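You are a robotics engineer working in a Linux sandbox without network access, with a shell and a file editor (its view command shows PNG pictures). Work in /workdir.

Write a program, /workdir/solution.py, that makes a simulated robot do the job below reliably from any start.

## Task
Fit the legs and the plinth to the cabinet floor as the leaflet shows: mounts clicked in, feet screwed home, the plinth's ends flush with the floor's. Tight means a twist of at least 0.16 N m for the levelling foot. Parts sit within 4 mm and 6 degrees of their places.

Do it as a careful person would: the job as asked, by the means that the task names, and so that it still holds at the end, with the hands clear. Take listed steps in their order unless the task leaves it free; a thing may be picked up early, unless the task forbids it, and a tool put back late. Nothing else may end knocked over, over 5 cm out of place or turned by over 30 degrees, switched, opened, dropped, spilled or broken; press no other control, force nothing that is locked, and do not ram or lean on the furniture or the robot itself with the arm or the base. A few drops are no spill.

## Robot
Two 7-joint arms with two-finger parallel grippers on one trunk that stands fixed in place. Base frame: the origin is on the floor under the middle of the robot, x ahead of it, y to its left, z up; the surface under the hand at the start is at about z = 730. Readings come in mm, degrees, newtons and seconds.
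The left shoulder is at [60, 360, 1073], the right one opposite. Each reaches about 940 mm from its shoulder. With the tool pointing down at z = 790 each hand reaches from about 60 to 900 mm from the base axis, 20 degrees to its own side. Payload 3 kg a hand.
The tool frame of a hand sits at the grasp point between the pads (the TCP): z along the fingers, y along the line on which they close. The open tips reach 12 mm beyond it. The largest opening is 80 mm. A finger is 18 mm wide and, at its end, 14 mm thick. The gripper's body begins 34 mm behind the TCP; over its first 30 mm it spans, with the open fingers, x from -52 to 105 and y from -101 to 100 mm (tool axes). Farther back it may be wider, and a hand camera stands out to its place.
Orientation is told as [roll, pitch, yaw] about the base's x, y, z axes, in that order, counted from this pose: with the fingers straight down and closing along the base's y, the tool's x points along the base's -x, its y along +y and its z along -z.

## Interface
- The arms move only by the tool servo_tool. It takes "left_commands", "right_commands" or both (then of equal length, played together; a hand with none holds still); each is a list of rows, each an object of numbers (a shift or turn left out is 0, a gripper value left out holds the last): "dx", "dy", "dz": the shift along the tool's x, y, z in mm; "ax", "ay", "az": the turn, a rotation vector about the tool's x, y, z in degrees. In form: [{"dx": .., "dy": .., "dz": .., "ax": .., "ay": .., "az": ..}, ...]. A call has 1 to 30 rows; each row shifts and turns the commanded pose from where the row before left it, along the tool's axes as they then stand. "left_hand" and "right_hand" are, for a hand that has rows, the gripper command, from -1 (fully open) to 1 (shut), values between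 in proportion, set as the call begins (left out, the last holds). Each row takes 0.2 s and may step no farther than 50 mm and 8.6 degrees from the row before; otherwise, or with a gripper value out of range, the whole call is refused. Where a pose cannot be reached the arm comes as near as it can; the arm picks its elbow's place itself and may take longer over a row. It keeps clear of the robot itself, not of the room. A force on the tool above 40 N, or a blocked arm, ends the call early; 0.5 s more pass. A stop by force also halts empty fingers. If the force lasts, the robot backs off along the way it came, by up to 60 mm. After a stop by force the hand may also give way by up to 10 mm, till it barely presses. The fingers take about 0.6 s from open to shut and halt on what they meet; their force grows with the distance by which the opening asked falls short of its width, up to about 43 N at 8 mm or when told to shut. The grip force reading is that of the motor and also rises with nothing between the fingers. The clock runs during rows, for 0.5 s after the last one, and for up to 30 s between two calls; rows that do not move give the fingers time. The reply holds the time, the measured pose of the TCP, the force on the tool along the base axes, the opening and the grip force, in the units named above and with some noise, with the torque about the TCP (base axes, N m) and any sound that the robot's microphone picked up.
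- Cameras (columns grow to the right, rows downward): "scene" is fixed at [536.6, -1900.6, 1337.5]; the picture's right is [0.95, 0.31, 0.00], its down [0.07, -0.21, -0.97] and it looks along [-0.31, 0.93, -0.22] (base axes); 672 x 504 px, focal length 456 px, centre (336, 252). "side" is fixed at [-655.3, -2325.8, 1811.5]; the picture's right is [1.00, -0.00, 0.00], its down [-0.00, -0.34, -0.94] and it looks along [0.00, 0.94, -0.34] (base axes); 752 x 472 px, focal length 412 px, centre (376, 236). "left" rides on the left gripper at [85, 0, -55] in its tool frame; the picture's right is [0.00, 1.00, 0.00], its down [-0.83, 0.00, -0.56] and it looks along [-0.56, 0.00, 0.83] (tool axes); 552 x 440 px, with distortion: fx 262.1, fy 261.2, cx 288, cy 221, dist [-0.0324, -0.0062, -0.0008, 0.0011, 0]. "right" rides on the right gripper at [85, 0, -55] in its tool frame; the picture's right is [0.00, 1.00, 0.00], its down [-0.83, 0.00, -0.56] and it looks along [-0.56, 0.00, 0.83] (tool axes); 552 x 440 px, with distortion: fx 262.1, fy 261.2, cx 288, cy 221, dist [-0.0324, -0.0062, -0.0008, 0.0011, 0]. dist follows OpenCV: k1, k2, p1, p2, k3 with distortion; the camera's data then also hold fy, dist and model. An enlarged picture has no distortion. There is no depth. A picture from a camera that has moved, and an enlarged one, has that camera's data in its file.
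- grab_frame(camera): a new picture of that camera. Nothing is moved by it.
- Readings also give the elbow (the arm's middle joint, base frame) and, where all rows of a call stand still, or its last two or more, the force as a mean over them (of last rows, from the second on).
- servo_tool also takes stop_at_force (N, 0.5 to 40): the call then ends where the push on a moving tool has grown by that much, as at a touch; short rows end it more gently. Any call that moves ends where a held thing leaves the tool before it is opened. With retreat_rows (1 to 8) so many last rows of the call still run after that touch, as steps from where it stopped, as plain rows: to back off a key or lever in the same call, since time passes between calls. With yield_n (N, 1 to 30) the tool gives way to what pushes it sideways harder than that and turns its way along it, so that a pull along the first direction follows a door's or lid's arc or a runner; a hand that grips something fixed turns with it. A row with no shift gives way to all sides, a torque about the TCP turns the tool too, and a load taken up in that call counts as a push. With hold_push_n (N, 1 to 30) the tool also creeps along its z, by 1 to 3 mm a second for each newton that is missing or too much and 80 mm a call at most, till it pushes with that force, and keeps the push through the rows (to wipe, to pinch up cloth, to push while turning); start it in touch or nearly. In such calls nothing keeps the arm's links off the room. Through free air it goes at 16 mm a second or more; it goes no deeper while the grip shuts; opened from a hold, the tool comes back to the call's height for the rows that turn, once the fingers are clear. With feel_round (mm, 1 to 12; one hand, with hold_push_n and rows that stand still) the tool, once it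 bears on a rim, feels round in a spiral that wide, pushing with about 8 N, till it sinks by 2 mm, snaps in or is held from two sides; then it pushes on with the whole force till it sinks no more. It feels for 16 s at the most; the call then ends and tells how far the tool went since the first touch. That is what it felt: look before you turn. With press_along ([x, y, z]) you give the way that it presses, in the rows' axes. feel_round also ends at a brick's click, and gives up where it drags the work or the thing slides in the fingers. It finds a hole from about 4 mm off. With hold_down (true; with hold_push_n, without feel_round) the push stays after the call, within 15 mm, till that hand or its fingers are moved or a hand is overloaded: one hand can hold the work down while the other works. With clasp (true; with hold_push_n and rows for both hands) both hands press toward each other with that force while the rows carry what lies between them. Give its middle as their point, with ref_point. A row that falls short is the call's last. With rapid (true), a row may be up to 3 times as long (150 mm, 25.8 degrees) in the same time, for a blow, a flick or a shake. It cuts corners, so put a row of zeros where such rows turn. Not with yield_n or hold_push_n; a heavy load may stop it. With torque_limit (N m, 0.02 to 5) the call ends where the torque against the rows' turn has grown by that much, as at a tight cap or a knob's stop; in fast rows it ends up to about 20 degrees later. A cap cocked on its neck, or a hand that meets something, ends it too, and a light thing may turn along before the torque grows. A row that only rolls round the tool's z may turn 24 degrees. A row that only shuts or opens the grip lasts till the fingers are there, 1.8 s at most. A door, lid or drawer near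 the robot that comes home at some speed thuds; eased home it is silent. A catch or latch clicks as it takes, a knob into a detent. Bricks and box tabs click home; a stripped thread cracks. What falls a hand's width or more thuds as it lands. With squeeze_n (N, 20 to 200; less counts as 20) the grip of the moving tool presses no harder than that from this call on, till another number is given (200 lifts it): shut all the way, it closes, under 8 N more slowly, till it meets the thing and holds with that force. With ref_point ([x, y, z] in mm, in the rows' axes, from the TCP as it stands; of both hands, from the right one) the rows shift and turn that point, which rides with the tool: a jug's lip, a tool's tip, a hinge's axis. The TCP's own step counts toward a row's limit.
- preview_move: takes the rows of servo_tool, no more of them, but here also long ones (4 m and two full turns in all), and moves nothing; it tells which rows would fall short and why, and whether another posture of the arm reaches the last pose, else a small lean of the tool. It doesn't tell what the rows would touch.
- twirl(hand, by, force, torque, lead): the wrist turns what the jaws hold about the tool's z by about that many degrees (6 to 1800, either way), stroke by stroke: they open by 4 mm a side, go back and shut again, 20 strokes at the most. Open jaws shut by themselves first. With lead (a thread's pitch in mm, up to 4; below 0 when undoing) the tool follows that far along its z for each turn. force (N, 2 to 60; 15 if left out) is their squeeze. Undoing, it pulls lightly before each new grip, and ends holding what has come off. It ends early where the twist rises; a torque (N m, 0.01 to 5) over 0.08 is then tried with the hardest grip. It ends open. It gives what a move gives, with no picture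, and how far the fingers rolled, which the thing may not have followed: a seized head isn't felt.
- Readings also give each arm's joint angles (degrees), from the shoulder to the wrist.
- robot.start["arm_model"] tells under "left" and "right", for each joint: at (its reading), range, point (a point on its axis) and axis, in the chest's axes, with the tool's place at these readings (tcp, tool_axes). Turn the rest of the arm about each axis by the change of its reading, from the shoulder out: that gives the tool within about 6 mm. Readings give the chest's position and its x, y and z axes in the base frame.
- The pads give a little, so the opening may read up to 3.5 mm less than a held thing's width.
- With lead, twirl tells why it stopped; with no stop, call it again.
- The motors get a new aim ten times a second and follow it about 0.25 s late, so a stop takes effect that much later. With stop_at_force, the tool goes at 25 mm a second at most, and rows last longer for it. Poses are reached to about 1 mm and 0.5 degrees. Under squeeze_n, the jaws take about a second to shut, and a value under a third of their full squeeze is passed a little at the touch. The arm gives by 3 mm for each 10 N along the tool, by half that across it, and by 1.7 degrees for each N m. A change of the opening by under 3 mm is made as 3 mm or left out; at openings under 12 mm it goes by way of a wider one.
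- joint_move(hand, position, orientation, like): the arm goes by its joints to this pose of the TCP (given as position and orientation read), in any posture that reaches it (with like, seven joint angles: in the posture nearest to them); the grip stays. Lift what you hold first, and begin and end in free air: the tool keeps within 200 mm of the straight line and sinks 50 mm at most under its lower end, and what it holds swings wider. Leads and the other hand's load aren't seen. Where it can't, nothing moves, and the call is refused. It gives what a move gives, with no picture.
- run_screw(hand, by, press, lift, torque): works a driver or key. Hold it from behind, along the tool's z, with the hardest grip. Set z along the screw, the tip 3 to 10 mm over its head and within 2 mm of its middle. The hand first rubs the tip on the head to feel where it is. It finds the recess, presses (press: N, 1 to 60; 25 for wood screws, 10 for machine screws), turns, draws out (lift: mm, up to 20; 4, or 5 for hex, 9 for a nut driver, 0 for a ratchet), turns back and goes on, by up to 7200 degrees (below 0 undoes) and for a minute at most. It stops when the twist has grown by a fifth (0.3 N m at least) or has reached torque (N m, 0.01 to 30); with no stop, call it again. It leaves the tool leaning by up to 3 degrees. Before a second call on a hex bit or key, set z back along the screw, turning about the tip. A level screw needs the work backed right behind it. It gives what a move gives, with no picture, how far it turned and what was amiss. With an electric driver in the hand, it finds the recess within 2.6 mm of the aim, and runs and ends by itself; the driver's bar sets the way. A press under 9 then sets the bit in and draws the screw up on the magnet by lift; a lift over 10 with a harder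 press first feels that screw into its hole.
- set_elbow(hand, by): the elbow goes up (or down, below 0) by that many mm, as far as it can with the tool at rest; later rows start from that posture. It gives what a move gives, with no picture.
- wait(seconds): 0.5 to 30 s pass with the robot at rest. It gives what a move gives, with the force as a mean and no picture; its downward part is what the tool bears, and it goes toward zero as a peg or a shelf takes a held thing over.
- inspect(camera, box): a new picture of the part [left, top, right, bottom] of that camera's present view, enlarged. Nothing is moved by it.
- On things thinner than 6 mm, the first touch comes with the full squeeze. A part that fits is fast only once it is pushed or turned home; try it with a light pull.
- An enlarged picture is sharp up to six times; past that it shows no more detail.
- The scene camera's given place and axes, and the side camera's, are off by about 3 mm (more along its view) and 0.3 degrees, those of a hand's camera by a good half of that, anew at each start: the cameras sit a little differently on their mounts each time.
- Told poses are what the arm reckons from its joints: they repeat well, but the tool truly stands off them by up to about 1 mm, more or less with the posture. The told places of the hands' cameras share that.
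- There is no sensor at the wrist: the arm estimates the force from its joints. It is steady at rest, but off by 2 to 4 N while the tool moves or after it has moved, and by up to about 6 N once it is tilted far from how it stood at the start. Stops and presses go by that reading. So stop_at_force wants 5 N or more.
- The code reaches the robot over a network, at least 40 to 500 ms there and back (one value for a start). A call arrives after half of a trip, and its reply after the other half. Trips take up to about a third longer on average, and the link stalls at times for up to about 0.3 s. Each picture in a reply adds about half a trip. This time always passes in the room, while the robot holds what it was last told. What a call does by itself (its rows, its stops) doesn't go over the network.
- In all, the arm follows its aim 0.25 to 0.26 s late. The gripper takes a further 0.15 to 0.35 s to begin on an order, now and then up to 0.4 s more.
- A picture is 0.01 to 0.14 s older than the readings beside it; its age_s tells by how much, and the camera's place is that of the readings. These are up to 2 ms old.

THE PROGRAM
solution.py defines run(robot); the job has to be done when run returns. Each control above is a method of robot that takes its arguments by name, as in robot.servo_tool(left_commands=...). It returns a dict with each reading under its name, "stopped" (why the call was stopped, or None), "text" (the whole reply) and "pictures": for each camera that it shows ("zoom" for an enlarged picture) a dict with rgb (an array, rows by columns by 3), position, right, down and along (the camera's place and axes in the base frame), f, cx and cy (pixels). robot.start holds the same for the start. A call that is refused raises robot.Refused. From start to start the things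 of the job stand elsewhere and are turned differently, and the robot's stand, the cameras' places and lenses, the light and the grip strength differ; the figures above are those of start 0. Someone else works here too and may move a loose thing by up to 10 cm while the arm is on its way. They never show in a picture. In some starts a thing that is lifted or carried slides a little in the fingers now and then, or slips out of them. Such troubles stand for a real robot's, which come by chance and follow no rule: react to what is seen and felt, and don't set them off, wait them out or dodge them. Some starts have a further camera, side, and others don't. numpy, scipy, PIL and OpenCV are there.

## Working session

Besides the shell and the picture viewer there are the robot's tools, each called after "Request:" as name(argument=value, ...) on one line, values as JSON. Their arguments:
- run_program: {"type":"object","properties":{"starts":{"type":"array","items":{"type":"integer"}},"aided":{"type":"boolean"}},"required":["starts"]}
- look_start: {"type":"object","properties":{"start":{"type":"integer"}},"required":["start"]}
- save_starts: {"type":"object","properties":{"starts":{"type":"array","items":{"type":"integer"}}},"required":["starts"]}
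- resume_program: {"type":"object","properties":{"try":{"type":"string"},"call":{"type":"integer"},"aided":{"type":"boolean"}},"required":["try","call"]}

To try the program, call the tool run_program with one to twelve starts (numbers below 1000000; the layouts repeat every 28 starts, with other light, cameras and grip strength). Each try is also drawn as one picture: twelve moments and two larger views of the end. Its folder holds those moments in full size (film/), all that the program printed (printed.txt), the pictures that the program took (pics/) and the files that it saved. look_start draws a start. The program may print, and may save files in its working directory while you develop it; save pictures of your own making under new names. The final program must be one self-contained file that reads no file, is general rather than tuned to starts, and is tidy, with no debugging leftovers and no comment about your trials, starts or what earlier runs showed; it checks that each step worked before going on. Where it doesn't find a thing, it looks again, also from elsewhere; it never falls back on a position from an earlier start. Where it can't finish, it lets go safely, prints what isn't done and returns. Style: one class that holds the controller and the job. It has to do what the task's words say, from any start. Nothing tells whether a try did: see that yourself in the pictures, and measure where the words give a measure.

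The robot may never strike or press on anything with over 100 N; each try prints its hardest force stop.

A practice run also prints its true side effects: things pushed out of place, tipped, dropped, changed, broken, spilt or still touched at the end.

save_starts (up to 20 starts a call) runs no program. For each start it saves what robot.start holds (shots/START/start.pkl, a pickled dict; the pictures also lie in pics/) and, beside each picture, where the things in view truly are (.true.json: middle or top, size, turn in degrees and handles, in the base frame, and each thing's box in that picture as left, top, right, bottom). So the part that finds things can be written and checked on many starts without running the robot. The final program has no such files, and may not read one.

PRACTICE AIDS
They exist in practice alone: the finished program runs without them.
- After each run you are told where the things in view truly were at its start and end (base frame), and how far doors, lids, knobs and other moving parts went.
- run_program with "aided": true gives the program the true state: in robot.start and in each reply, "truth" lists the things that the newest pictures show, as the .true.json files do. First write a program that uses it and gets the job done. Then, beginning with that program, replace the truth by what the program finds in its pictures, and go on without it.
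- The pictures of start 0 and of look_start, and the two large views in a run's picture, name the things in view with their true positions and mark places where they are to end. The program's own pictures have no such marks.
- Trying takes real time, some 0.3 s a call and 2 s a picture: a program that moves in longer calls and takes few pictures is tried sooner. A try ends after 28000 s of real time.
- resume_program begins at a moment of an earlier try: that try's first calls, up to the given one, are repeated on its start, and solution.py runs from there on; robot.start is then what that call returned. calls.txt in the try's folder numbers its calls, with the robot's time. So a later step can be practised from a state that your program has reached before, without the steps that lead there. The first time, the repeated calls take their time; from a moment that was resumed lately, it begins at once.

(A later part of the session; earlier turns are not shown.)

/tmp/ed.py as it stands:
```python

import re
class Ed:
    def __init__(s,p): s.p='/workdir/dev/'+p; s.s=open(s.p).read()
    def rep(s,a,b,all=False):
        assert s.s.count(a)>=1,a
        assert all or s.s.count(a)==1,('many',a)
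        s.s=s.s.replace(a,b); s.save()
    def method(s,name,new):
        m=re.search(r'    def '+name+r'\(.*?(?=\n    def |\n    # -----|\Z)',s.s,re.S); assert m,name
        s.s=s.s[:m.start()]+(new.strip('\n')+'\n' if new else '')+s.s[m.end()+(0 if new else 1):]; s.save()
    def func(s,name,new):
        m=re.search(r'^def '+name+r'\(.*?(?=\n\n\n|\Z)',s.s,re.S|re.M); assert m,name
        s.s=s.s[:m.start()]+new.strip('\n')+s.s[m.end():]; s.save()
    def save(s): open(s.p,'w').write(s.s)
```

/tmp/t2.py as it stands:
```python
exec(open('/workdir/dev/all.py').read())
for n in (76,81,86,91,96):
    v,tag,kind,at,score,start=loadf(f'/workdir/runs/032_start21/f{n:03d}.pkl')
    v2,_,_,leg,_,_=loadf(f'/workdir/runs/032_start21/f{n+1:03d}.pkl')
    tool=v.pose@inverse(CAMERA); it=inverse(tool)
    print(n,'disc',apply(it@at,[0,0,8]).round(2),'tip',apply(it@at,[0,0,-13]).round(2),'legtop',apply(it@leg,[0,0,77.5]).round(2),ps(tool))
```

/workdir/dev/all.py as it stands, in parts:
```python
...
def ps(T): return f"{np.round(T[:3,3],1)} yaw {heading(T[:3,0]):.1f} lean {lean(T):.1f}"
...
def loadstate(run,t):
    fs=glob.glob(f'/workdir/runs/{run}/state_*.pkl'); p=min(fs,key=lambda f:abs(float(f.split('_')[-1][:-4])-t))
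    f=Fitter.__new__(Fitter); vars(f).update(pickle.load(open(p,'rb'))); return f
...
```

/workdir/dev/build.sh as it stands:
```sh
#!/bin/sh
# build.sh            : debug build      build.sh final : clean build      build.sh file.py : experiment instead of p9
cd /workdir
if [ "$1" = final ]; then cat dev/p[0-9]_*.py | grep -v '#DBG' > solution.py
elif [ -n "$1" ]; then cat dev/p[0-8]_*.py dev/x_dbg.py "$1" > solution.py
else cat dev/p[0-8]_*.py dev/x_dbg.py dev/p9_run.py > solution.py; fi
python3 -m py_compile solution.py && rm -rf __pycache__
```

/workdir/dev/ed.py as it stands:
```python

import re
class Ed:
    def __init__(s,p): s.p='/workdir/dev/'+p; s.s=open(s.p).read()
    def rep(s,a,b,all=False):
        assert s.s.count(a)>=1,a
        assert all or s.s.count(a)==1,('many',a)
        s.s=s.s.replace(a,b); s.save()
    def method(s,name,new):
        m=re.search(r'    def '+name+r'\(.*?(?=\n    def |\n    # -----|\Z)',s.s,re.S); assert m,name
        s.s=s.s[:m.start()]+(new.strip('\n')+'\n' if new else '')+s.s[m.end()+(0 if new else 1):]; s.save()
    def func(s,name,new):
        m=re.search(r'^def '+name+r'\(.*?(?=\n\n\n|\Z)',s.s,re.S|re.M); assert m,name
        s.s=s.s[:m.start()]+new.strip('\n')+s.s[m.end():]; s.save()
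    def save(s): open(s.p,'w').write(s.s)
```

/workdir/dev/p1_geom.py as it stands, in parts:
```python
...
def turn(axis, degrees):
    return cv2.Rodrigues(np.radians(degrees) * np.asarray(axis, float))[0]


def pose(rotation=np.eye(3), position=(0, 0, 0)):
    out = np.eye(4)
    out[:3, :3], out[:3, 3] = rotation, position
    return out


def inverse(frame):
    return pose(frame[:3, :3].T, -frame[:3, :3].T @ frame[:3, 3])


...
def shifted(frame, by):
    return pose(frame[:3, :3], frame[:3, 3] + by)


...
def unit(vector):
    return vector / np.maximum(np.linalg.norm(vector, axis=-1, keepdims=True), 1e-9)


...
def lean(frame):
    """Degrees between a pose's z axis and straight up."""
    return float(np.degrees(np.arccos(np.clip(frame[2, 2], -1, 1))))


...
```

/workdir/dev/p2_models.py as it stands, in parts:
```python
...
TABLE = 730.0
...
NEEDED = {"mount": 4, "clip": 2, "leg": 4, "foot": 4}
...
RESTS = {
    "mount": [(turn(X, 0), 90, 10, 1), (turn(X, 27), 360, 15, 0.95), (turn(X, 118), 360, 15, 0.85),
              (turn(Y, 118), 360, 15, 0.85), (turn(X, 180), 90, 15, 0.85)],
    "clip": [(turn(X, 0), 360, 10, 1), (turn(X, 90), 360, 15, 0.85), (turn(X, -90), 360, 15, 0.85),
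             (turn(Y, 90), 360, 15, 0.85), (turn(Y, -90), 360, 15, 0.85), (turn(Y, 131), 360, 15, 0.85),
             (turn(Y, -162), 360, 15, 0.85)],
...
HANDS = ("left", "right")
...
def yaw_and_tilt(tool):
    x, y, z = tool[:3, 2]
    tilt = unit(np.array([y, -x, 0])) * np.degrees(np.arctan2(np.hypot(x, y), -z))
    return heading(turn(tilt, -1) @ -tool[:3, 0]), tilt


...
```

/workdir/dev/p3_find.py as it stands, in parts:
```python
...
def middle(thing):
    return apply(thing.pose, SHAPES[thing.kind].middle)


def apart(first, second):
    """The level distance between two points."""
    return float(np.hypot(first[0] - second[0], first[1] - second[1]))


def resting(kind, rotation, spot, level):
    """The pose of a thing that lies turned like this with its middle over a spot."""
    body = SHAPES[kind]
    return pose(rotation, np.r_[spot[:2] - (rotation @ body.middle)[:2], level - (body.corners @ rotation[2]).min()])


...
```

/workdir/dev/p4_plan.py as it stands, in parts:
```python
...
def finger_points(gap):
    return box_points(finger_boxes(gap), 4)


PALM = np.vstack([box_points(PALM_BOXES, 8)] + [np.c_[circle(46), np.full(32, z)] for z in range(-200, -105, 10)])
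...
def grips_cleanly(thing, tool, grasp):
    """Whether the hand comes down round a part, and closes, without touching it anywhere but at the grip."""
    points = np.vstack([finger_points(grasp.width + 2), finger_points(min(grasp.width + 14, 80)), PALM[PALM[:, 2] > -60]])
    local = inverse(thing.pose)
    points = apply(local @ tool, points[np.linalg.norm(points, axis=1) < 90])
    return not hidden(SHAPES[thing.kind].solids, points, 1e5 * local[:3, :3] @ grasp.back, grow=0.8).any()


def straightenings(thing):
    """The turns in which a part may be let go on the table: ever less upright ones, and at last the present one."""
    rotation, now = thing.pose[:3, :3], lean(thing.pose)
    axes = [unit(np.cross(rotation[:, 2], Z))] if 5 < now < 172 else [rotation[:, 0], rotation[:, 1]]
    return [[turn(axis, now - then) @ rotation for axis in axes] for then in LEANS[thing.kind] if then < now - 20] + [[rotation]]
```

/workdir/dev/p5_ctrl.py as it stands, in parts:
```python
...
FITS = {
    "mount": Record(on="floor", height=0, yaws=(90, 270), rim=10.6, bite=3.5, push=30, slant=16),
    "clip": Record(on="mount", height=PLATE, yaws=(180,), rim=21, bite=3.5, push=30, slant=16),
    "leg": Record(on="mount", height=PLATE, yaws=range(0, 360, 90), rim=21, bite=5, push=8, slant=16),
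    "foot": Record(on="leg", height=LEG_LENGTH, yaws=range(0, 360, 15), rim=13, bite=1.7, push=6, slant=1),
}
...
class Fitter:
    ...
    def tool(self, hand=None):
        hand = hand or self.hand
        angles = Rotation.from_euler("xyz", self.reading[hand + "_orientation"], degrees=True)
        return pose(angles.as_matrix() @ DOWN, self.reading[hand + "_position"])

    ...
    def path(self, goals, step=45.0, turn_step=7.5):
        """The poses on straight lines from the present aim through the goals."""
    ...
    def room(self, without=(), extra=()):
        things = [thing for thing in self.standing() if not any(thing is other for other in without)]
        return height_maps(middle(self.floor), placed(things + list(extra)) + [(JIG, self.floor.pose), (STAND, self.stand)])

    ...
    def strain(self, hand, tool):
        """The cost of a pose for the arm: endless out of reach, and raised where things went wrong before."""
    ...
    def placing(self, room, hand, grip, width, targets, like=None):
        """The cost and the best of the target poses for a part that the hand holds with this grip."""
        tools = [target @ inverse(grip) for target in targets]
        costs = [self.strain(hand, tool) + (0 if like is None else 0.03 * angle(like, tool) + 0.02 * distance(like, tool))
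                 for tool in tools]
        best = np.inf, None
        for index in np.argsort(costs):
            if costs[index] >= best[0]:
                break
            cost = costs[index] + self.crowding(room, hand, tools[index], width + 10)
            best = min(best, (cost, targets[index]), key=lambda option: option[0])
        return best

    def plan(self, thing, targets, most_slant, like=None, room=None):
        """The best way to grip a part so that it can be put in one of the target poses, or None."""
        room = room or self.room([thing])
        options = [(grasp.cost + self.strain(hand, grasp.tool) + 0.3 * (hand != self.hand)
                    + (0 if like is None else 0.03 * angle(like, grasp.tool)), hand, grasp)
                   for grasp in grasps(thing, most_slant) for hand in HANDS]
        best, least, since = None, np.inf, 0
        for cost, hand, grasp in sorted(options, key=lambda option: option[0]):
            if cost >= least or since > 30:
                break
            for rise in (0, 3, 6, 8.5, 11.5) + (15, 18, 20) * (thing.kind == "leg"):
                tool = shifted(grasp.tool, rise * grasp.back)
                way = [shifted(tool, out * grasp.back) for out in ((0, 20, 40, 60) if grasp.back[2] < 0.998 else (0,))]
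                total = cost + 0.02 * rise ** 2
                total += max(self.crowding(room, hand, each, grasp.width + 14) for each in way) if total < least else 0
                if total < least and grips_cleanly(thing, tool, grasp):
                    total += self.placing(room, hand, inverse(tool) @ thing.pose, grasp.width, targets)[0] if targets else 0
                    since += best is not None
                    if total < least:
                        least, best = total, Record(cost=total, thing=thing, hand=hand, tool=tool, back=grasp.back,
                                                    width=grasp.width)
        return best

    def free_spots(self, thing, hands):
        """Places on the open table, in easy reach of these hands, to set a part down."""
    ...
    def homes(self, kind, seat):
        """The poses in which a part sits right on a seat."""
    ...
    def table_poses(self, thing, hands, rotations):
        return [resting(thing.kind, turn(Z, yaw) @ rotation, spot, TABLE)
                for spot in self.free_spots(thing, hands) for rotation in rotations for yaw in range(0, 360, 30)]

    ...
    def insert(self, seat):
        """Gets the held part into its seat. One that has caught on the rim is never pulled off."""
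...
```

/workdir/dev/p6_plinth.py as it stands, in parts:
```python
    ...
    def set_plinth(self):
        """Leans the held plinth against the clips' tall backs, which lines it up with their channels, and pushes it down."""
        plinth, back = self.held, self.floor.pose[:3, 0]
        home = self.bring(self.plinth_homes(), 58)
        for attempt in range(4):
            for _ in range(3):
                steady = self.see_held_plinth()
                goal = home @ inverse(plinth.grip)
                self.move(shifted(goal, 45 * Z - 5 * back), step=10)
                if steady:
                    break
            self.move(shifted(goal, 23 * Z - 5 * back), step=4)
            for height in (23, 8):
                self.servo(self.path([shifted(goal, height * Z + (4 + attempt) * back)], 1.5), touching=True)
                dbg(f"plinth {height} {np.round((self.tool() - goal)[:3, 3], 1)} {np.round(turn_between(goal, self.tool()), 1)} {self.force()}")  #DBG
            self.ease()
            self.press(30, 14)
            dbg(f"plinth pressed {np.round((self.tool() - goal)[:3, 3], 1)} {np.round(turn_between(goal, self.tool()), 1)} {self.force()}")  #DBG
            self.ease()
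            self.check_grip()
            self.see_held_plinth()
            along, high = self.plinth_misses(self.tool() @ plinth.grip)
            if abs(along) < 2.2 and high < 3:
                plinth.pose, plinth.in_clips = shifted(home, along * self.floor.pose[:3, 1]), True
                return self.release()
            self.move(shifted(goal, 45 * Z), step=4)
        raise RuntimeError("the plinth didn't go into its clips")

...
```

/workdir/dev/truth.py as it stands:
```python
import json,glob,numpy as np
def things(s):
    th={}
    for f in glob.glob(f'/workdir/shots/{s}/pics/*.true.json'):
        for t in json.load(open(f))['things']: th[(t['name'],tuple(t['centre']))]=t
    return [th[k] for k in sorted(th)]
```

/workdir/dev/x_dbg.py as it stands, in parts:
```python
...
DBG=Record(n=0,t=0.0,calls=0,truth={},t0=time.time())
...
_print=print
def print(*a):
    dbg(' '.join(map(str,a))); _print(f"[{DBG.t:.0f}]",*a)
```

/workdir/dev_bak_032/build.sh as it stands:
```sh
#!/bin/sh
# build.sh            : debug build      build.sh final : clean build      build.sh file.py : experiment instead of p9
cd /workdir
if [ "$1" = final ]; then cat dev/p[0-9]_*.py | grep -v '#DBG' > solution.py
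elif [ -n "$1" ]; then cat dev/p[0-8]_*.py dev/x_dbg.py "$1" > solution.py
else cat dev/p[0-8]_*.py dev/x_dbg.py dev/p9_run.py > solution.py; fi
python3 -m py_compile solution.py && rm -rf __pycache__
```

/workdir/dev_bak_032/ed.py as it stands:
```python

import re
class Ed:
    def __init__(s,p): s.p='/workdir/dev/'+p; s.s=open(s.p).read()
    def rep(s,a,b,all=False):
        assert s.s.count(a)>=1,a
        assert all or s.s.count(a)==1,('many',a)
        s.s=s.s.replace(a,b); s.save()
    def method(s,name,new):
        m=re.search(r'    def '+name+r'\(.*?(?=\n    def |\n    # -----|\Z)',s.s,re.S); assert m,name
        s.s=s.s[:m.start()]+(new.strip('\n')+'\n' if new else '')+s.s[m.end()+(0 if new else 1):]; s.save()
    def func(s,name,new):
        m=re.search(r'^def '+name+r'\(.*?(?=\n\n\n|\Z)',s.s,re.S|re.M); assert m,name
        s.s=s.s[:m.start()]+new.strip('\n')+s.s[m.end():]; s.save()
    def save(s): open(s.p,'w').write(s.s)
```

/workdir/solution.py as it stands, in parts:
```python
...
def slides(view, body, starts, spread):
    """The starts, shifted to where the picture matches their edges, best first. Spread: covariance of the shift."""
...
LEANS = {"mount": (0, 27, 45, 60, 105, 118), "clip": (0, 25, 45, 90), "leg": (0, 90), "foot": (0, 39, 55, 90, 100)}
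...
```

```bash
cd /workdir && sed -i 's/self.press(30, 14)/self.press(18, 14)/; s/abs(along) < 2.2 and high < 3:/abs(along) < 1.9 and high < 3:/' dev/p6_plinth.py && cat > dev/t_rest.py <<'E'
exec(open('/workdir/dev/all.py').read())
def show(p): 
    y,t=yaw_and_tilt(p.tool); return f"{p.hand} w{p.width} yaw {y:.0f} tilt {np.linalg.norm(t):.0f} z {p.tool[2,3]:.1f} cost {p.cost:.1f}"
def fetch(f,t):
    for rots in straightenings(t):
        tg=f.table_poses(t,HANDS,rots); p=f.plan(t,tg,180)
        if p:
            c,T=f.placing(f.room([t]),p.hand,inverse(p.tool)@t.pose,p.width,tg); return p,T
    return None,None
if 'a' in sys.argv[1]:
  for s,p in ((3,(896,-87)),(12,(836,-23)),(14,(728,-227))):
    f=loadstate(f'032_start{s}',9999); f.setbacks=[]
    t=min(f.loose,key=lambda t:apart(middle(t),p)); t0=time.time()
    p,T=fetch(f,t); print(s,t.kind,p and show(p),p and ps(T),round(time.time()-t0,1),flush=True)
if 'b' in sys.argv[1]:
  rng=np.random.default_rng(int(sys.argv[2]))
  f=loadstate('032_start2',60); f.setbacks=[]
  for kind in NEEDED:
    for R,*_ in RESTS[kind][1:]:
        t=Record(kind=kind,pose=np.eye(4),pegs_known=True); t.pose=resting(kind,turn(Z,rng.uniform(0,360))@R,(400,0),TABLE)
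        t.pose=resting(kind,t.pose[:3,:3],f.free_spots(t,HANDS)[rng.integers(3)],TABLE)
        out=f"{kind} {lean(t.pose):.0f}"; t0=time.time()
        for k in range(4):
            if f.plan(t,f.homes(kind,2),FITS[kind].slant): out+=' DIRECT'; break
            p,T=fetch(f,t)
            if not p: out+=' STUCK'; break
            l=lean(T); out+=f" ->[w{p.width} c{p.cost:.0f}] {l:.0f}"
            rest={'mount':27 if l<70 else 118,'clip':0 if l<60 else l,'leg':l,'foot':l if l<5 else 39 if l<70 else 90 if l<110 else l}[kind]
            ax=unit(np.cross(T[:3,2],Z)); t.pose=resting(kind,turn(ax,l-rest)@T[:3,:3] if l>1 else T[:3,:3],middle(Record(kind=kind,pose=T)),TABLE)
        print(out,round(time.time()-t0),flush=True)
E
export OMP_NUM_THREADS=1; (timeout 500 python3 dev/t_rest.py a > /tmp/o1 2>&1 &) ; timeout 500 python3 dev/t_rest.py b 1; cat /tmp/o1
```

```text
mount 27 DIRECT 0
mount 118 ->[w52 c9] 45 DIRECT 10
mount 118 ->[w52 c10] 45 DIRECT 9
mount 180 ->[w52 c10] 105 ->[w52 c9] 45 DIRECT 54
clip 90 ->[w64 c8] 25 DIRECT 4
clip 90 ->[w64 c8] 25 DIRECT 3
clip 90 ->[w37.4 c3] 25 DIRECT 5
clip 90 ->[w37.4 c4] 25 DIRECT 1
clip 131 ->[w37.4 c4] 45 DIRECT 6
clip 162 ->[w37.4 c6] 90 ->[w37.4 c4] 25 DIRECT 6
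leg 90 ->[w29 c4] 0 DIRECT 1
3 mount right w37 yaw -166 tilt 38 z 766.6 cost 15.0 [348.   36.  740.6] yaw -120.7 lean 0.0 0.2
12 mount right w37 yaw -153 tilt 23 z 761.8 cost 10.4 [278.  -22.  740.6] yaw -107.6 lean 0.0 0.2
14 leg right w29 yaw 0 tilt 15 z 766.0 cost 15.8 [ 409.3 -160.   744.5] yaw 90.0 lean 89.9 4.6
```

```bash
cd /workdir && cat > /tmp/ed1.py <<'E'
import sys; sys.path.insert(0,'/workdir/dev')
from ed import Ed
e=Ed('p5_ctrl.py')
e.rep('''        tools = [target @ inverse(grip) for target in targets]
        costs =''','''        tools = np.array(targets) @ inverse(grip)
        hull = np.vstack([PALM[::3], finger_points(width + 10)[::3]])
        above = np.flatnonzero((tools[:, 2, :3] @ hull.T).min(1) + tools[:, 2, 3] > TABLE + 1)
        tools, targets = tools[above], [targets[index] for index in above]
        costs =''')
e.rep("        options = [(grasp.cost + self.strain(hand, grasp.tool) + 0.3 * (hand != self.hand)","        options = [(grasp.cost + self.strain(hand, shifted(grasp.tool, 10 * Z)) + 0.3 * (hand != self.hand)")
e.rep("                if total < least and grips_cleanly(thing, tool, grasp):","                if total < least and self.strain(hand, tool) < np.inf and grips_cleanly(thing, tool, grasp):")
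E
python3 /tmp/ed1.py; export OMP_NUM_THREADS=1; (timeout 280 python3 dev/t_rest.py ab 2 > /tmp/o1 2>&1 &) ; sed 's/for kind in NEEDED/for kind in ["foot"]/' dev/t_rest.py > /tmp/t2.py; timeout 280 python3 /tmp/t2.py b 1; cat /tmp/o1
```

```text
foot 39 DIRECT 0
foot 90 ->[w46 c3] 39 DIRECT 4
foot 180 ->[w17.6 c11] 90 ->[w46 c3] 0 DIRECT 19
3 mount right w30 yaw 179 tilt 37 z 766.6 cost 7.9 [348.   36.  740.6] yaw -30.7 lean 0.0 0.2
12 mount right w37 yaw -153 tilt 23 z 761.8 cost 10.3 [278.  -22.  740.6] yaw -107.6 lean 0.0 0.2
14 leg right w29 yaw 0 tilt 15 z 766.0 cost 15.8 [ 409.3 -160.   744.5] yaw 90.0 lean 89.9 5.2
mount 27 DIRECT 0
mount 118 ->[w52 c9] 45 DIRECT 4
mount 118 ->[w52 c8] 45 DIRECT 4
```

```bash
cd /workdir && pkill -f t_rest.py; python3 - <<'E'
s=open('dev/x_dbg.py').read()
s=s.replace('''_print(f"[{DBG.t:.0f}]",*a)''','''(_print(f"[{DBG.t:.0f}]",*a) if 'Setback' not in a[0] else 0)''')
open('dev/x_dbg.py','w').write(s)
E
dev/build.sh && python3 -m pyflakes solution.py 2>/dev/null | head
```

```text
(no output)
```

Request:
run_program(starts=[0,2,3,4,6,7,8,10,12,14], aided=true)

```text
start 0: the program ran to its end; ended at 2095 s after 980 calls; force stops 1, the hardest at 40 N; side effects: none; picture: runs/034_start0/film.png
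truly, at the start (base frame, mm): cabinet leg middle [787.0, -51.0, 769.0], turned -41.0 degrees; cabinet leg middle [831.0, 137.0, 769.0], turned 18.0 degrees; cabinet leg middle [634.0, -33.0, 769.0], turned 106.0 degrees; cabinet leg middle [891.0, -49.0, 769.0], turned -10.0 degrees; plinth clip middle [471.0, 469.0, 747.0], turned -102.0 degrees; plinth clip middle [392.0, 269.0, 747.0], turned 45.0 degrees; plinth board middle [727.0, 181.0, 778.0], turned -90.0 degrees; leg mount middle [576.0, 581.0, 747.0], turned -27.0 degrees; levelling foot middle [876.0, -164.0, 744.0], turned 160.0 degrees; leg mount middle [403.0, 183.0, 747.0], turned 175.0 degrees; levelling foot middle [357.0, -242.0, 744.0], turned 48.0 degrees; leg mount middle [399.0, 384.0, 747.0], turned -74.0 degrees; levelling foot middle [528.0, -266.0, 744.0], turned -128.0 degrees; leg mount middle [688.0, 608.0, 747.0], turned 121.0 degrees; levelling foot middle [419.0, -105.0, 744.0], turned 150.0 degrees; leg board middle [611.0, -125.0, 740.0], turned -90.0 degrees
truly, at the end (base frame, mm): cabinet leg middle [546.0, 38.0, 798.0], turned 1.0 degrees; cabinet leg middle [546.0, 262.0, 798.0], turned -90.0 degrees; cabinet leg middle [641.0, 38.0, 798.0], turned -179.0 degrees; cabinet leg middle [641.0, 262.0, 798.0], turned -89.0 degrees; plinth clip middle [533.0, 262.0, 776.0], turned -90.0 degrees; plinth clip middle [532.0, 38.0, 776.0], turned -90.0 degrees; plinth board middle [727.0, 181.0, 778.0], turned -90.0 degrees; leg mount middle [546.0, 38.0, 763.0], turned -90.0 degrees; levelling foot middle [641.0, 262.0, 838.0], turned -163.0 degrees; leg mount middle [641.0, 38.0, 763.0], turned 90.0 degrees; levelling foot middle [641.0, 38.0, 838.0], turned 61.0 degrees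; leg mount middle [641.0, 262.0, 763.0], turned -90.0 degrees; levelling foot middle [546.0, 38.0, 838.0], turned -80.0 degrees; leg mount middle [546.0, 262.0, 763.0], turned 90.0 degrees; levelling foot middle [603.0, 279.0, 772.0], turned -84.0 degrees; electric cross screwdriver middle [591.0, 814.0, 889.0], turned 0.0 degrees
[2095] Not done: foot, plinth

start 2: the program ran to its end; ended at 1696 s after 796 calls; force stops 0; side effects: none; picture: runs/034_start2/film.png
truly, at the start (base frame, mm): cabinet leg middle [322.0, -127.0, 769.0], turned 15.0 degrees; cabinet leg middle [854.0, -138.0, 769.0], turned 37.0 degrees; cabinet leg middle [575.0, -411.0, 769.0], turned 171.0 degrees; cabinet leg middle [800.0, -171.0, 769.0], turned -97.0 degrees; plinth clip middle [606.0, 497.0, 747.0], turned 115.0 degrees; plinth clip middle [444.0, 407.0, 747.0], turned -171.0 degrees; plinth board middle [721.0, 63.0, 778.0], turned -93.0 degrees; leg mount middle [567.0, 270.0, 748.0], turned 88.0 degrees; levelling foot middle [395.0, -255.0, 744.0], turned -70.0 degrees; leg mount middle [365.0, 145.0, 747.0], turned 90.0 degrees; levelling foot middle [378.0, 62.0, 744.0], turned 60.0 degrees; leg mount middle [332.0, 295.0, 747.0], turned -132.0 degrees; levelling foot middle [841.0, 0.0, 744.0], turned 81.0 degrees; leg mount middle [703.0, 291.0, 754.0], turned -90.0 degrees; levelling foot middle [420.0, -40.0, 744.0], turned -171.0 degrees; leg board middle [611.0, -225.0, 740.0], turned -90.0 degrees
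truly, at the end (base frame, mm): cabinet leg middle [322.0, -127.0, 769.0], turned 15.0 degrees; cabinet leg middle [312.0, -29.0, 769.0], turned -179.0 degrees; cabinet leg middle [575.0, -411.0, 769.0], turned 171.0 degrees; cabinet leg middle [270.0, 63.0, 769.0], turned -6.0 degrees; plinth clip middle [606.0, 497.0, 747.0], turned 115.0 degrees; plinth clip middle [444.0, 407.0, 747.0], turned -171.0 degrees; plinth board middle [723.0, 63.0, 779.0], turned -93.0 degrees; leg mount middle [641.0, 162.0, 763.0], turned 90.0 degrees; levelling foot middle [395.0, -255.0, 744.0], turned -70.0 degrees; leg mount middle [546.0, -62.0, 763.0], turned 90.0 degrees; levelling foot middle [378.0, 62.0, 744.0], turned 60.0 degrees; leg mount middle [641.0, -62.0, 763.0], turned 90.0 degrees; levelling foot middle [841.0, 0.0, 744.0], turned 81.0 degrees; leg mount middle [688.0, -4.0, 769.0], turned 177.0 degrees; levelling foot middle [420.0, -40.0, 744.0], turned -171.0 degrees; electric cross screwdriver middle [591.0, 714.0, 889.0], turned 0.0 degrees
[1696] Not done: mount, clip, clip, leg, leg, leg, leg, foot, foot, foot, foot, plinth

start 3: the program ran to its end; ended at 1572 s after 726 calls; force stops 0; side effects: none; picture: runs/034_start3/film.png
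truly, at the start (base frame, mm): cabinet leg middle [444.0, -265.0, 769.0], turned -155.0 degrees; cabinet leg middle [707.0, -507.0, 769.0], turned 142.0 degrees; cabinet leg middle [905.0, -192.0, 769.0], turned 94.0 degrees; cabinet leg middle [761.0, -365.0, 775.0], turned -90.0 degrees; plinth clip middle [476.0, 190.0, 747.0], turned -168.0 degrees; plinth clip middle [449.0, 10.0, 747.0], turned 177.0 degrees; plinth board middle [776.0, -63.0, 778.0], turned -91.0 degrees; leg mount middle [793.0, 210.0, 748.0], turned -90.0 degrees; levelling foot middle [445.0, -108.0, 744.0], turned 158.0 degrees; leg mount middle [587.0, 397.0, 747.0], turned 174.0 degrees; levelling foot middle [421.0, -413.0, 744.0], turned 110.0 degrees; leg mount middle [707.0, 414.0, 747.0], turned -10.0 degrees; levelling foot middle [575.0, -470.0, 744.0], turned -151.0 degrees; leg mount middle [896.0, -87.0, 747.0], turned 180.0 degrees; levelling foot middle [916.0, -271.0, 744.0], turned 100.0 degrees; leg board middle [661.0, -325.0, 740.0], turned -90.0 degrees
truly, at the end (base frame, mm): cabinet leg middle [597.0, 62.0, 798.0], turned -179.0 degrees; cabinet leg middle [691.0, -162.0, 798.0], turned -180.0 degrees; cabinet leg middle [596.0, -162.0, 798.0], turned 178.0 degrees; cabinet leg middle [692.0, 62.0, 798.0], turned 1.0 degrees; plinth clip middle [583.0, 62.0, 776.0], turned -90.0 degrees; plinth clip middle [583.0, -162.0, 776.0], turned -90.0 degrees; plinth board middle [559.0, -49.0, 804.0], turned -90.0 degrees; leg mount middle [692.0, 62.0, 763.0], turned -90.0 degrees; levelling foot middle [596.0, 62.0, 838.0], turned 117.0 degrees; leg mount middle [596.0, 62.0, 763.0], turned 90.0 degrees; levelling foot middle [596.0, -162.0, 838.0], turned 133.0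 degrees; leg mount middle [596.0, -162.0, 763.0], turned -90.0 degrees; levelling foot middle [691.0, -162.0, 838.0], turned -111.0 degrees; leg mount middle [691.0, -162.0, 763.0], turned 90.0 degrees; levelling foot middle [692.0, 62.0, 838.0], turned 98.0 degrees; electric cross screwdriver middle [641.0, 614.0, 889.0], turned 0.0 degrees
[1572] Done.

start 4: the program ran to its end; ended at 1445 s after 564 calls; force stops 0; side effects: none; picture: runs/034_start4/film.png
truly, at the start (base frame, mm): cabinet leg middle [802.0, -275.0, 769.0], turned 165.0 degrees; cabinet leg middle [445.0, -296.0, 769.0], turned 44.0 degrees; cabinet leg middle [803.0, -134.0, 769.0], turned -175.0 degrees; cabinet leg middle [535.0, -515.0, 769.0], turned -79.0 degrees; plinth clip middle [427.0, 297.0, 747.0], turned 167.0 degrees; plinth clip middle [411.0, 146.0, 747.0], turned -109.0 degrees; plinth board middle [717.0, -71.0, 778.0], turned -92.0 degrees; leg mount middle [550.0, 329.0, 747.0], turned -46.0 degrees; levelling foot middle [409.0, -142.0, 744.0], turned 150.0 degrees; leg mount middle [662.0, 334.0, 747.0], turned -77.0 degrees; levelling foot middle [846.0, -340.0, 744.0], turned 63.0 degrees; leg mount middle [842.0, -45.0, 747.0], turned 91.0 degrees; levelling foot middle [738.0, -542.0, 744.0], turned -52.0 degrees; leg mount middle [523.0, 172.0, 747.0], turned 38.0 degrees; levelling foot middle [366.0, -279.0, 744.0], turned -6.0 degrees; cabinet floor middle [586.0, -100.0, 747.0], turned -90.0 degrees
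truly, at the end (base frame, mm): cabinet leg middle [641.0, -212.0, 798.0], turned -179.0 degrees; cabinet leg middle [547.0, 12.0, 798.0], turned 92.0 degrees; cabinet leg middle [546.0, -212.0, 798.0], turned -88.0 degrees; cabinet leg middle [642.0, 12.0, 798.0], turned 1.0 degrees; plinth clip middle [533.0, 12.0, 776.0], turned -90.0 degrees; plinth clip middle [533.0, -212.0, 776.0], turned -90.0 degrees; plinth board middle [509.0, -98.0, 804.0], turned -90.0 degrees; leg mount middle [546.0, -212.0, 763.0], turned -90.0 degrees; levelling foot middle [641.0, -212.0, 838.0], turned 160.0 degrees; leg mount middle [641.0, -212.0, 763.0], turned -90.0 degrees; levelling foot middle [547.0, 12.0, 838.0], turned 91.0 degrees; leg mount middle [547.0, 12.0, 763.0], turned 90.0 degrees; levelling foot middle [642.0, 12.0, 838.0], turned 20.0 degrees; leg mount middle [642.0, 12.0, 763.0], turned -90.0 degrees; levelling foot middle [546.0, -212.0, 838.0], turned 3.0 degrees; electric cross screwdriver middle [591.0, 564.0, 889.0], turned 0.0 degrees
[1445] Done.

start 6: the program ran to its end; ended at 1877 s after 851 calls; force stops 0; side effects: none; picture: runs/034_start6/film.png
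truly, at the start (base frame, mm): cabinet leg middle [595.0, -454.0, 769.0], turned 97.0 degrees; cabinet leg middle [700.0, -481.0, 769.0], turned -108.0 degrees; cabinet leg middle [459.0, -155.0, 769.0], turned -5.0 degrees; cabinet leg middle [856.0, -152.0, 769.0], turned -169.0 degrees; plinth clip middle [566.0, 311.0, 747.0], turned -80.0 degrees; plinth clip middle [466.0, 100.0, 747.0], turned 51.0 degrees; plinth board middle [775.0, -76.0, 778.0], turned -94.0 degrees; leg mount middle [389.0, 215.0, 747.0], turned -76.0 degrees; levelling foot middle [448.0, 6.0, 744.0], turned 91.0 degrees; leg mount middle [570.0, 184.0, 747.0], turned -110.0 degrees; levelling foot middle [873.0, -302.0, 744.0], turned 120.0 degrees; leg mount middle [466.0, 307.0, 747.0], turned 121.0 degrees; levelling foot middle [392.0, -378.0, 744.0], turned -34.0 degrees; leg mount middle [736.0, 402.0, 747.0], turned 99.0 degrees; levelling foot middle [416.0, -228.0, 744.0], turned -60.0 degrees; leg board middle [661.0, -325.0, 740.0], turned -90.0 degrees
truly, at the end (base frame, mm): cabinet leg middle [596.0, 62.0, 798.0], turned 2.0 degrees; cabinet leg middle [691.0, -161.0, 798.0], turned 0.0 degrees; cabinet leg middle [692.0, 63.0, 798.0], turned 1.0 degrees; cabinet leg middle [596.0, -161.0, 798.0], turned -179.0 degrees; plinth clip middle [583.0, 62.0, 776.0], turned -90.0 degrees; plinth clip middle [583.0, -162.0, 776.0], turned -90.0 degrees; plinth board middle [559.0, -50.0, 804.0], turned -90.0 degrees; leg mount middle [596.0, -162.0, 763.0], turned -90.0 degrees; levelling foot middle [691.0, -161.0, 838.0], turned 91.0 degrees; leg mount middle [691.0, -162.0, 763.0], turned 90.0 degrees; levelling foot middle [692.0, 63.0, 838.0], turned -68.0 degrees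; leg mount middle [596.0, 62.0, 763.0], turned 90.0 degrees; levelling foot middle [596.0, 62.0, 838.0], turned 32.0 degrees; leg mount middle [691.0, 62.0, 763.0], turned 90.0 degrees; levelling foot middle [596.0, -161.0, 838.0], turned -55.0 degrees; electric cross screwdriver middle [641.0, 614.0, 889.0], turned 0.0 degrees
[1876] Done.

start 7: the program ran to its end; ended at 2117 s after 1080 calls; force stops 1, the hardest at 40 N; side effects: none; picture: runs/034_start7/film.png
truly, at the start (base frame, mm): cabinet leg middle [892.0, -271.0, 769.0], turned 103.0 degrees; cabinet leg middle [406.0, -190.0, 769.0], turned 179.0 degrees; cabinet leg middle [467.0, -188.0, 769.0], turned -4.0 degrees; cabinet leg middle [841.0, -312.0, 769.0], turned 1.0 degrees; plinth clip middle [522.0, 195.0, 747.0], turned -68.0 degrees; plinth board middle [727.0, -58.0, 778.0], turned -96.0 degrees; leg mount middle [408.0, 47.0, 747.0], turned 44.0 degrees; levelling foot middle [383.0, -35.0, 744.0], turned 109.0 degrees; leg mount middle [709.0, 418.0, 747.0], turned 177.0 degrees; levelling foot middle [699.0, -469.0, 744.0], turned -54.0 degrees; leg mount middle [621.0, 382.0, 747.0], turned 140.0 degrees; levelling foot middle [886.0, -124.0, 744.0], turned -81.0 degrees; leg mount middle [304.0, 163.0, 747.0], turned -125.0 degrees; levelling foot middle [560.0, -462.0, 744.0], turned -23.0 degrees; mount board middle [661.0, 235.0, 739.0], turned -90.0 degrees; leg board middle [611.0, -325.0, 740.0], turned -90.0 degrees
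truly, at the end (base frame, mm): cabinet leg middle [892.0, -271.0, 769.0], turned 103.0 degrees; cabinet leg middle [406.0, -190.0, 769.0], turned 179.0 degrees; cabinet leg middle [467.0, -188.0, 769.0], turned -4.0 degrees; cabinet leg middle [841.0, -312.0, 769.0], turned 1.0 degrees; plinth clip middle [434.0, 243.0, 747.0], turned 29.0 degrees; plinth clip middle [536.0, 210.0, 747.0], turned -85.0 degrees; plinth board middle [727.0, -58.0, 778.0], turned -96.0 degrees; leg mount middle [546.0, -162.0, 763.0], turned -90.0 degrees; levelling foot middle [383.0, -35.0, 744.0], turned 109.0 degrees; leg mount middle [444.0, 133.0, 751.0], turned -98.0 degrees; levelling foot middle [699.0, -469.0, 744.0], turned -54.0 degrees; leg mount middle [641.0, -162.0, 763.0], turned -90.0 degrees; levelling foot middle [886.0, -124.0, 744.0], turned -81.0 degrees; leg mount middle [546.0, 62.0, 763.0], turned -90.0 degrees; levelling foot middle [560.0, -462.0, 744.0], turned -23.0 degrees; electric cross screwdriver middle [591.0, 614.0, 889.0], turned 0.0 degrees
[2116] Not done: mount, clip, clip, leg, leg, leg, leg, foot, foot, foot, foot, plinth

start 8: the program ran to its end; ended at 2938 s after 1260 calls; force stops 0; side effects: none; picture: runs/034_start8/film.png
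truly, at the start (base frame, mm): cabinet leg middle [410.0, -221.0, 769.0], turned 95.0 degrees; cabinet leg middle [644.0, -330.0, 769.0], turned 116.0 degrees; cabinet leg middle [725.0, -329.0, 769.0], turned 15.0 degrees; cabinet leg middle [497.0, -187.0, 769.0], turned -17.0 degrees; plinth clip middle [559.0, 503.0, 747.0], turned 119.0 degrees; plinth clip middle [442.0, 319.0, 747.0], turned -6.0 degrees; plinth board middle [762.0, 111.0, 778.0], turned -90.0 degrees; leg mount middle [574.0, 299.0, 747.0], turned -57.0 degrees; levelling foot middle [354.0, -22.0, 744.0], turned 152.0 degrees; levelling foot middle [883.0, 40.0, 744.0], turned 7.0 degrees; leg mount middle [725.0, 533.0, 747.0], turned -107.0 degrees; levelling foot middle [431.0, 131.0, 744.0], turned -79.0 degrees; leg mount middle [768.0, 333.0, 754.0], turned -84.0 degrees; levelling foot middle [878.0, -108.0, 744.0], turned -38.0 degrees; leg board middle [661.0, -175.0, 740.0], turned -90.0 degrees; mount board middle [721.0, 372.0, 739.0], turned -84.0 degrees
truly, at the end (base frame, mm): cabinet leg middle [596.0, -12.0, 798.0], turned -179.0 degrees; cabinet leg middle [691.0, -13.0, 798.0], turned -179.0 degrees; cabinet leg middle [596.0, 212.0, 798.0], turned 90.0 degrees; cabinet leg middle [691.0, 212.0, 798.0], turned 1.0 degrees; plinth clip middle [582.0, -12.0, 776.0], turned -90.0 degrees; plinth clip middle [583.0, 212.0, 776.0], turned -90.0 degrees; plinth board middle [762.0, 111.0, 778.0], turned -90.0 degrees; leg mount middle [691.0, 211.0, 763.0], turned 90.0 degrees; levelling foot middle [691.0, -13.0, 838.0], turned 159.0 degrees; leg mount middle [596.0, 212.0, 763.0], turned 90.0 degrees; levelling foot middle [883.0, 40.0, 744.0], turned 7.0 degrees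; leg mount middle [691.0, -13.0, 763.0], turned -90.0 degrees; levelling foot middle [691.0, 212.0, 838.0], turned -88.0 degrees; leg mount middle [596.0, -12.0, 763.0], turned -90.0 degrees; levelling foot middle [596.0, -12.0, 838.0], turned -41.0 degrees; electric cross screwdriver middle [641.0, 764.0, 889.0], turned 0.0 degrees
[2938] Not done: foot, plinth

start 10: the program ran to its end; ended at 1384 s after 635 calls; force stops 0; side effects: none; picture: runs/034_start10/film.png
truly, at the start (base frame, mm): cabinet leg middle [821.0, -9.0, 769.0], turned 105.0 degrees; cabinet leg middle [426.0, -39.0, 769.0], turned 147.0 degrees; cabinet leg middle [828.0, -74.0, 769.0], turned 91.0 degrees; cabinet leg middle [782.0, -281.0, 769.0], turned -89.0 degrees; plinth clip middle [506.0, 390.0, 747.0], turned -58.0 degrees; plinth clip middle [402.0, 196.0, 747.0], turned 137.0 degrees; plinth board middle [716.0, 35.0, 778.0], turned -90.0 degrees; leg mount middle [615.0, 489.0, 747.0], turned -173.0 degrees; levelling foot middle [800.0, -153.0, 744.0], turned 174.0 degrees; leg mount middle [616.0, 279.0, 754.0], turned -99.0 degrees; levelling foot middle [771.0, -365.0, 744.0], turned 168.0 degrees; leg mount middle [713.0, 463.0, 747.0], turned 112.0 degrees; levelling foot middle [584.0, -390.0, 744.0], turned 123.0 degrees; leg mount middle [848.0, 82.0, 747.0], turned 118.0 degrees; levelling foot middle [401.0, -243.0, 744.0], turned 95.0 degrees; mount board middle [664.0, 316.0, 739.0], turned -99.0 degrees
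truly, at the end (base frame, mm): cabinet leg middle [546.0, 162.0, 798.0], turned -179.0 degrees; cabinet leg middle [641.0, -62.0, 798.0], turned -180.0 degrees; cabinet leg middle [546.0, -62.0, 798.0], turned -179.0 degrees; cabinet leg middle [642.0, 162.0, 798.0], turned 1.0 degrees; plinth clip middle [533.0, 162.0, 776.0], turned -90.0 degrees; plinth clip middle [533.0, -62.0, 776.0], turned -90.0 degrees; plinth board middle [509.0, 51.0, 804.0], turned -90.0 degrees; leg mount middle [547.0, 162.0, 763.0], turned -90.0 degrees; levelling foot middle [546.0, 162.0, 838.0], turned -149.0 degrees; leg mount middle [642.0, 162.0, 763.0], turned -90.0 degrees; levelling foot middle [546.0, -62.0, 838.0], turned -126.0 degrees; leg mount middle [641.0, -62.0, 763.0], turned 90.0 degrees; levelling foot middle [641.0, -62.0, 838.0], turned 176.0 degrees; leg mount middle [546.0, -62.0, 763.0], turned 90.0 degrees; levelling foot middle [642.0, 162.0, 838.0], turned 74.0 degrees; electric cross screwdriver middle [591.0, 714.0, 889.0], turned 0.0 degrees
[1384] Done.

start 12: the program ran to its end; ended at 2437 s after 1115 calls; force stops 0; side effects: none; picture: runs/034_start12/film.png
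truly, at the start (base frame, mm): cabinet leg middle [779.0, -266.0, 769.0], turned 180.0 degrees; cabinet leg middle [356.0, -301.0, 769.0], turned -179.0 degrees; cabinet leg middle [711.0, -285.0, 775.0], turned -90.0 degrees; cabinet leg middle [802.0, -96.0, 769.0], turned -90.0 degrees; plinth clip middle [510.0, 240.0, 747.0], turned 22.0 degrees; plinth clip middle [297.0, 269.0, 747.0], turned -19.0 degrees; plinth board middle [726.0, -74.0, 778.0], turned -89.0 degrees; leg mount middle [350.0, 8.0, 747.0], turned -127.0 degrees; levelling foot middle [850.0, -288.0, 744.0], turned -128.0 degrees; leg mount middle [836.0, -23.0, 747.0], turned 134.0 degrees; levelling foot middle [581.0, -461.0, 744.0], turned 85.0 degrees; leg mount middle [519.0, 328.0, 747.0], turned -166.0 degrees; levelling foot middle [356.0, -95.0, 744.0], turned -17.0 degrees; leg mount middle [428.0, 119.0, 747.0], turned -117.0 degrees; levelling foot middle [912.0, -131.0, 744.0], turned 116.0 degrees; mount board middle [661.0, 235.0, 739.0], turned -90.0 degrees
truly, at the end (base frame, mm): cabinet leg middle [641.0, -162.0, 798.0], turned -88.0 degrees; cabinet leg middle [546.0, -162.0, 798.0], turned 178.0 degrees; cabinet leg middle [641.0, 61.0, 798.0], turned -90.0 degrees; cabinet leg middle [546.0, 62.0, 798.0], turned 0.0 degrees; plinth clip middle [533.0, 62.0, 776.0], turned -90.0 degrees; plinth clip middle [533.0, -162.0, 776.0], turned -91.0 degrees; plinth board middle [726.0, -74.0, 778.0], turned -89.0 degrees; leg mount middle [641.0, 61.0, 763.0], turned 90.0 degrees; levelling foot middle [641.0, -162.0, 838.0], turned -51.0 degrees; leg mount middle [546.0, -162.0, 763.0], turned -91.0 degrees; levelling foot middle [546.0, -162.0, 838.0], turned 125.0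 degrees; leg mount middle [546.0, 62.0, 763.0], turned -90.0 degrees; levelling foot middle [641.0, 61.0, 838.0], turned -16.0 degrees; leg mount middle [641.0, -162.0, 763.0], turned 91.0 degrees; levelling foot middle [912.0, -131.0, 744.0], turned 116.0 degrees; electric cross screwdriver middle [591.0, 614.0, 889.0], turned 0.0 degrees
[2437] Not done: foot, plinth

start 14: the program ran to its end; ended at 1373 s after 751 calls; force stops 0; side effects: none; picture: runs/034_start14/film.png
truly, at the start (base frame, mm): cabinet leg middle [415.0, -342.0, 769.0], turned -85.0 degrees; cabinet leg middle [456.0, -74.0, 769.0], turned 29.0 degrees; cabinet leg middle [725.0, -450.0, 769.0], turned -31.0 degrees; cabinet leg middle [728.0, -227.0, 745.0], turned -89.0 degrees; plinth clip middle [461.0, 299.0, 747.0], turned -163.0 degrees; plinth clip middle [551.0, 156.0, 747.0], turned 120.0 degrees; plinth board middle [785.0, -49.0, 778.0], turned -93.0 degrees; leg mount middle [568.0, 319.0, 747.0], turned -173.0 degrees; levelling foot middle [883.0, -122.0, 744.0], turned 174.0 degrees; leg mount middle [434.0, 204.0, 747.0], turned -152.0 degrees; levelling foot middle [472.0, -267.0, 744.0], turned -38.0 degrees; leg mount middle [633.0, 415.0, 747.0], turned 80.0 degrees; levelling foot middle [492.0, -467.0, 744.0], turned -79.0 degrees; leg mount middle [785.0, 179.0, 754.0], turned -91.0 degrees; levelling foot middle [818.0, -311.0, 746.0], turned 57.0 degrees; leg board middle [661.0, -325.0, 740.0], turned -90.0 degrees
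truly, at the end (base frame, mm): cabinet leg middle [415.0, -342.0, 769.0], turned -85.0 degrees; cabinet leg middle [456.0, -74.0, 769.0], turned 29.0 degrees; cabinet leg middle [448.0, 30.0, 769.0], turned 76.0 degrees; cabinet leg middle [728.0, -227.0, 745.0], turned -89.0 degrees; plinth clip middle [583.0, 62.0, 776.0], turned -91.0 degrees; plinth clip middle [580.0, -162.0, 788.0], turned -90.0 degrees; plinth board middle [785.0, -49.0, 778.0], turned -93.0 degrees; leg mount middle [691.0, 62.0, 763.0], turned -90.0 degrees; levelling foot middle [883.0, -122.0, 744.0], turned 174.0 degrees; leg mount middle [691.0, -162.0, 763.0], turned 90.0 degrees; levelling foot middle [472.0, -267.0, 744.0], turned -38.0 degrees; leg mount middle [596.0, 62.0, 763.0], turned 89.0 degrees; levelling foot middle [492.0, -467.0, 744.0], turned -79.0 degrees; leg mount middle [596.0, -162.0, 763.0], turned -90.0 degrees; levelling foot middle [377.0, -212.0, 745.0], turned -67.0 degrees; electric cross screwdriver middle [641.0, 614.0, 889.0], turned 0.0 degrees
[1373] Not done: clip, leg, leg, leg, leg, foot, foot, foot, foot, plinth
```

```bash
cd /workdir
for s in 0 2 3 4 6 7 8 10 12 14; do echo "== $s: $(grep -h 'Setback' runs/034_start$s/log.txt | sed 's/Setback: //; s/\[ */[/' | cut -c1-44 | head -9 | tr '\n' ' ')"; done; for k in leg foot clip; do echo "== $k"; for s in 0 3 4 6 8 10 12 14; do echo "$s: $(grep "enter $k" runs/034_start$s/log.txt | sed 's/.*enter [a-z]* \[\([-0-9.]*\), \([-0-9.]*\), \([-0-9.]*\)\].*/\3/' | tr '\n' ' ')"; done; done; grep -c pop runs/034_*/log.txt
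```

```text
== 0: [225s] a mount isn't where it was. [872s] the hand met something: stopped in ro [1226s] no part that is needed can be grippe [1267s] no part that is needed can be grippe [1325s] no part that is needed can be grippe [1403s] no part that is needed can be grippe [1522s] the foot isn't between the fingers. [1560s] no part that is needed can be grippe [1616s] no part that is needed can be grippe 
== 2: [209s] the hand met something: stopped in ro [329s] no part that is needed can be gripped [503s] a mount isn't where it was. [579s] a mount isn't where it was. [647s] a mount isn't where it was. [716s] a mount isn't where it was. [788s] a mount isn't where it was. [835s] no part that is needed can be gripped [904s] no mount was seen. 
== 3: [984s] a foot isn't where it was. [1464s] the plinth isn't where it was. 
== 4: 
== 6: [579s] the hand met something: stopped in ro [700s] a leg isn't where it was. [746s] no part that is needed can be gripped [819s] no part that is needed can be gripped [874s] no part that is needed can be gripped [956s] no part that is needed can be gripped [1025s] a leg isn't where it was. [1093s] the leg isn't between the fingers. 
== 7: [90s] the hand met something: stopped in row [154s] a mount isn't where it was. [216s] no free way for the hand. [500s] the hand met something: stopped in ro [542s] no mount was seen. [619s] the fingers met something on the way  [689s] the fingers met something on the way  [734s] no mount was seen. [857s] no mount was seen. 
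== 8: [88s] a mount isn't where it was. [176s] the hand met something: stopped in ro [428s] no part that is needed can be gripped [480s] no part that is needed can be gripped [1626s] no part that is needed can be grippe [1677s] no part that is needed can be grippe [1732s] no part that is needed can be grippe [1786s] no part that is needed can be grippe [1842s] no part that is needed can be grippe 
== 10: [740s] a foot isn't where it was. [842s] the foot and its seat weren't seen fr 
== 12: [199s] the hand met something: stopped in ro [793s] the hand met something: stopped in ro [1258s] the fingers met something on the way [1508s] no part that is needed can be grippe [1552s] no part that is needed can be grippe [1602s] no part that is needed can be grippe [1653s] no part that is needed can be grippe [1703s] no part that is needed can be grippe [1769s] no part that is needed can be grippe 
== 14: [415s] a clip isn't in its seat. [499s] a clip isn't where it was. [572s] no part that is needed can be gripped [620s] no clip was seen. [748s] no part that is needed can be gripped [789s] no clip was seen. [842s] no clip was seen. [911s] a clip isn't where it was. [955s] no clip was seen. 
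== leg
0: 0.48 2.01 0.1 0.22 
3: 22.37 0.85 1.58 2.37 0.27 
4: 3.47 22.89 0.22 1.82 1.21 
6: 0.55 2.19 2.24 1.59 
8: 2.69 1.24 -0.8 0.84 
10: 1.19 0.2 1.49 0.47 
12: 0.57 2.41 3.1 21.21 0.44 
14: 
== foot
0: 8.76 9.03 8.47 
3: 8.65 9.4 9.84 9.39 
4: 7.67 7.75 9.26 9.71 
6: 8.35 9.57 9.34 8.79 
8: 8.86 9.03 9.39 
10: 9.91 18.12 10.31 10.16 9.02 
12: 9.24 9.65 9.79 
14: 
== clip
0: -0.16 -0.22 
3: 20.0 -0.15 
4: -0.17 -0.14 
6: -0.31 -0.29 
8: -0.22 -0.36 
10: 21.07 -0.27 
12: -0.19 0.05 
14: -0.42 4.51 
runs/034_start0/log.txt:0
runs/034_start10/log.txt:0
runs/034_start12/log.txt:0
runs/034_start14/log.txt:0
runs/034_start2/log.txt:0
runs/034_start3/log.txt:0
runs/034_start4/log.txt:0
runs/034_start6/log.txt:0
runs/034_start7/log.txt:0
runs/034_start8/log.txt:0
```

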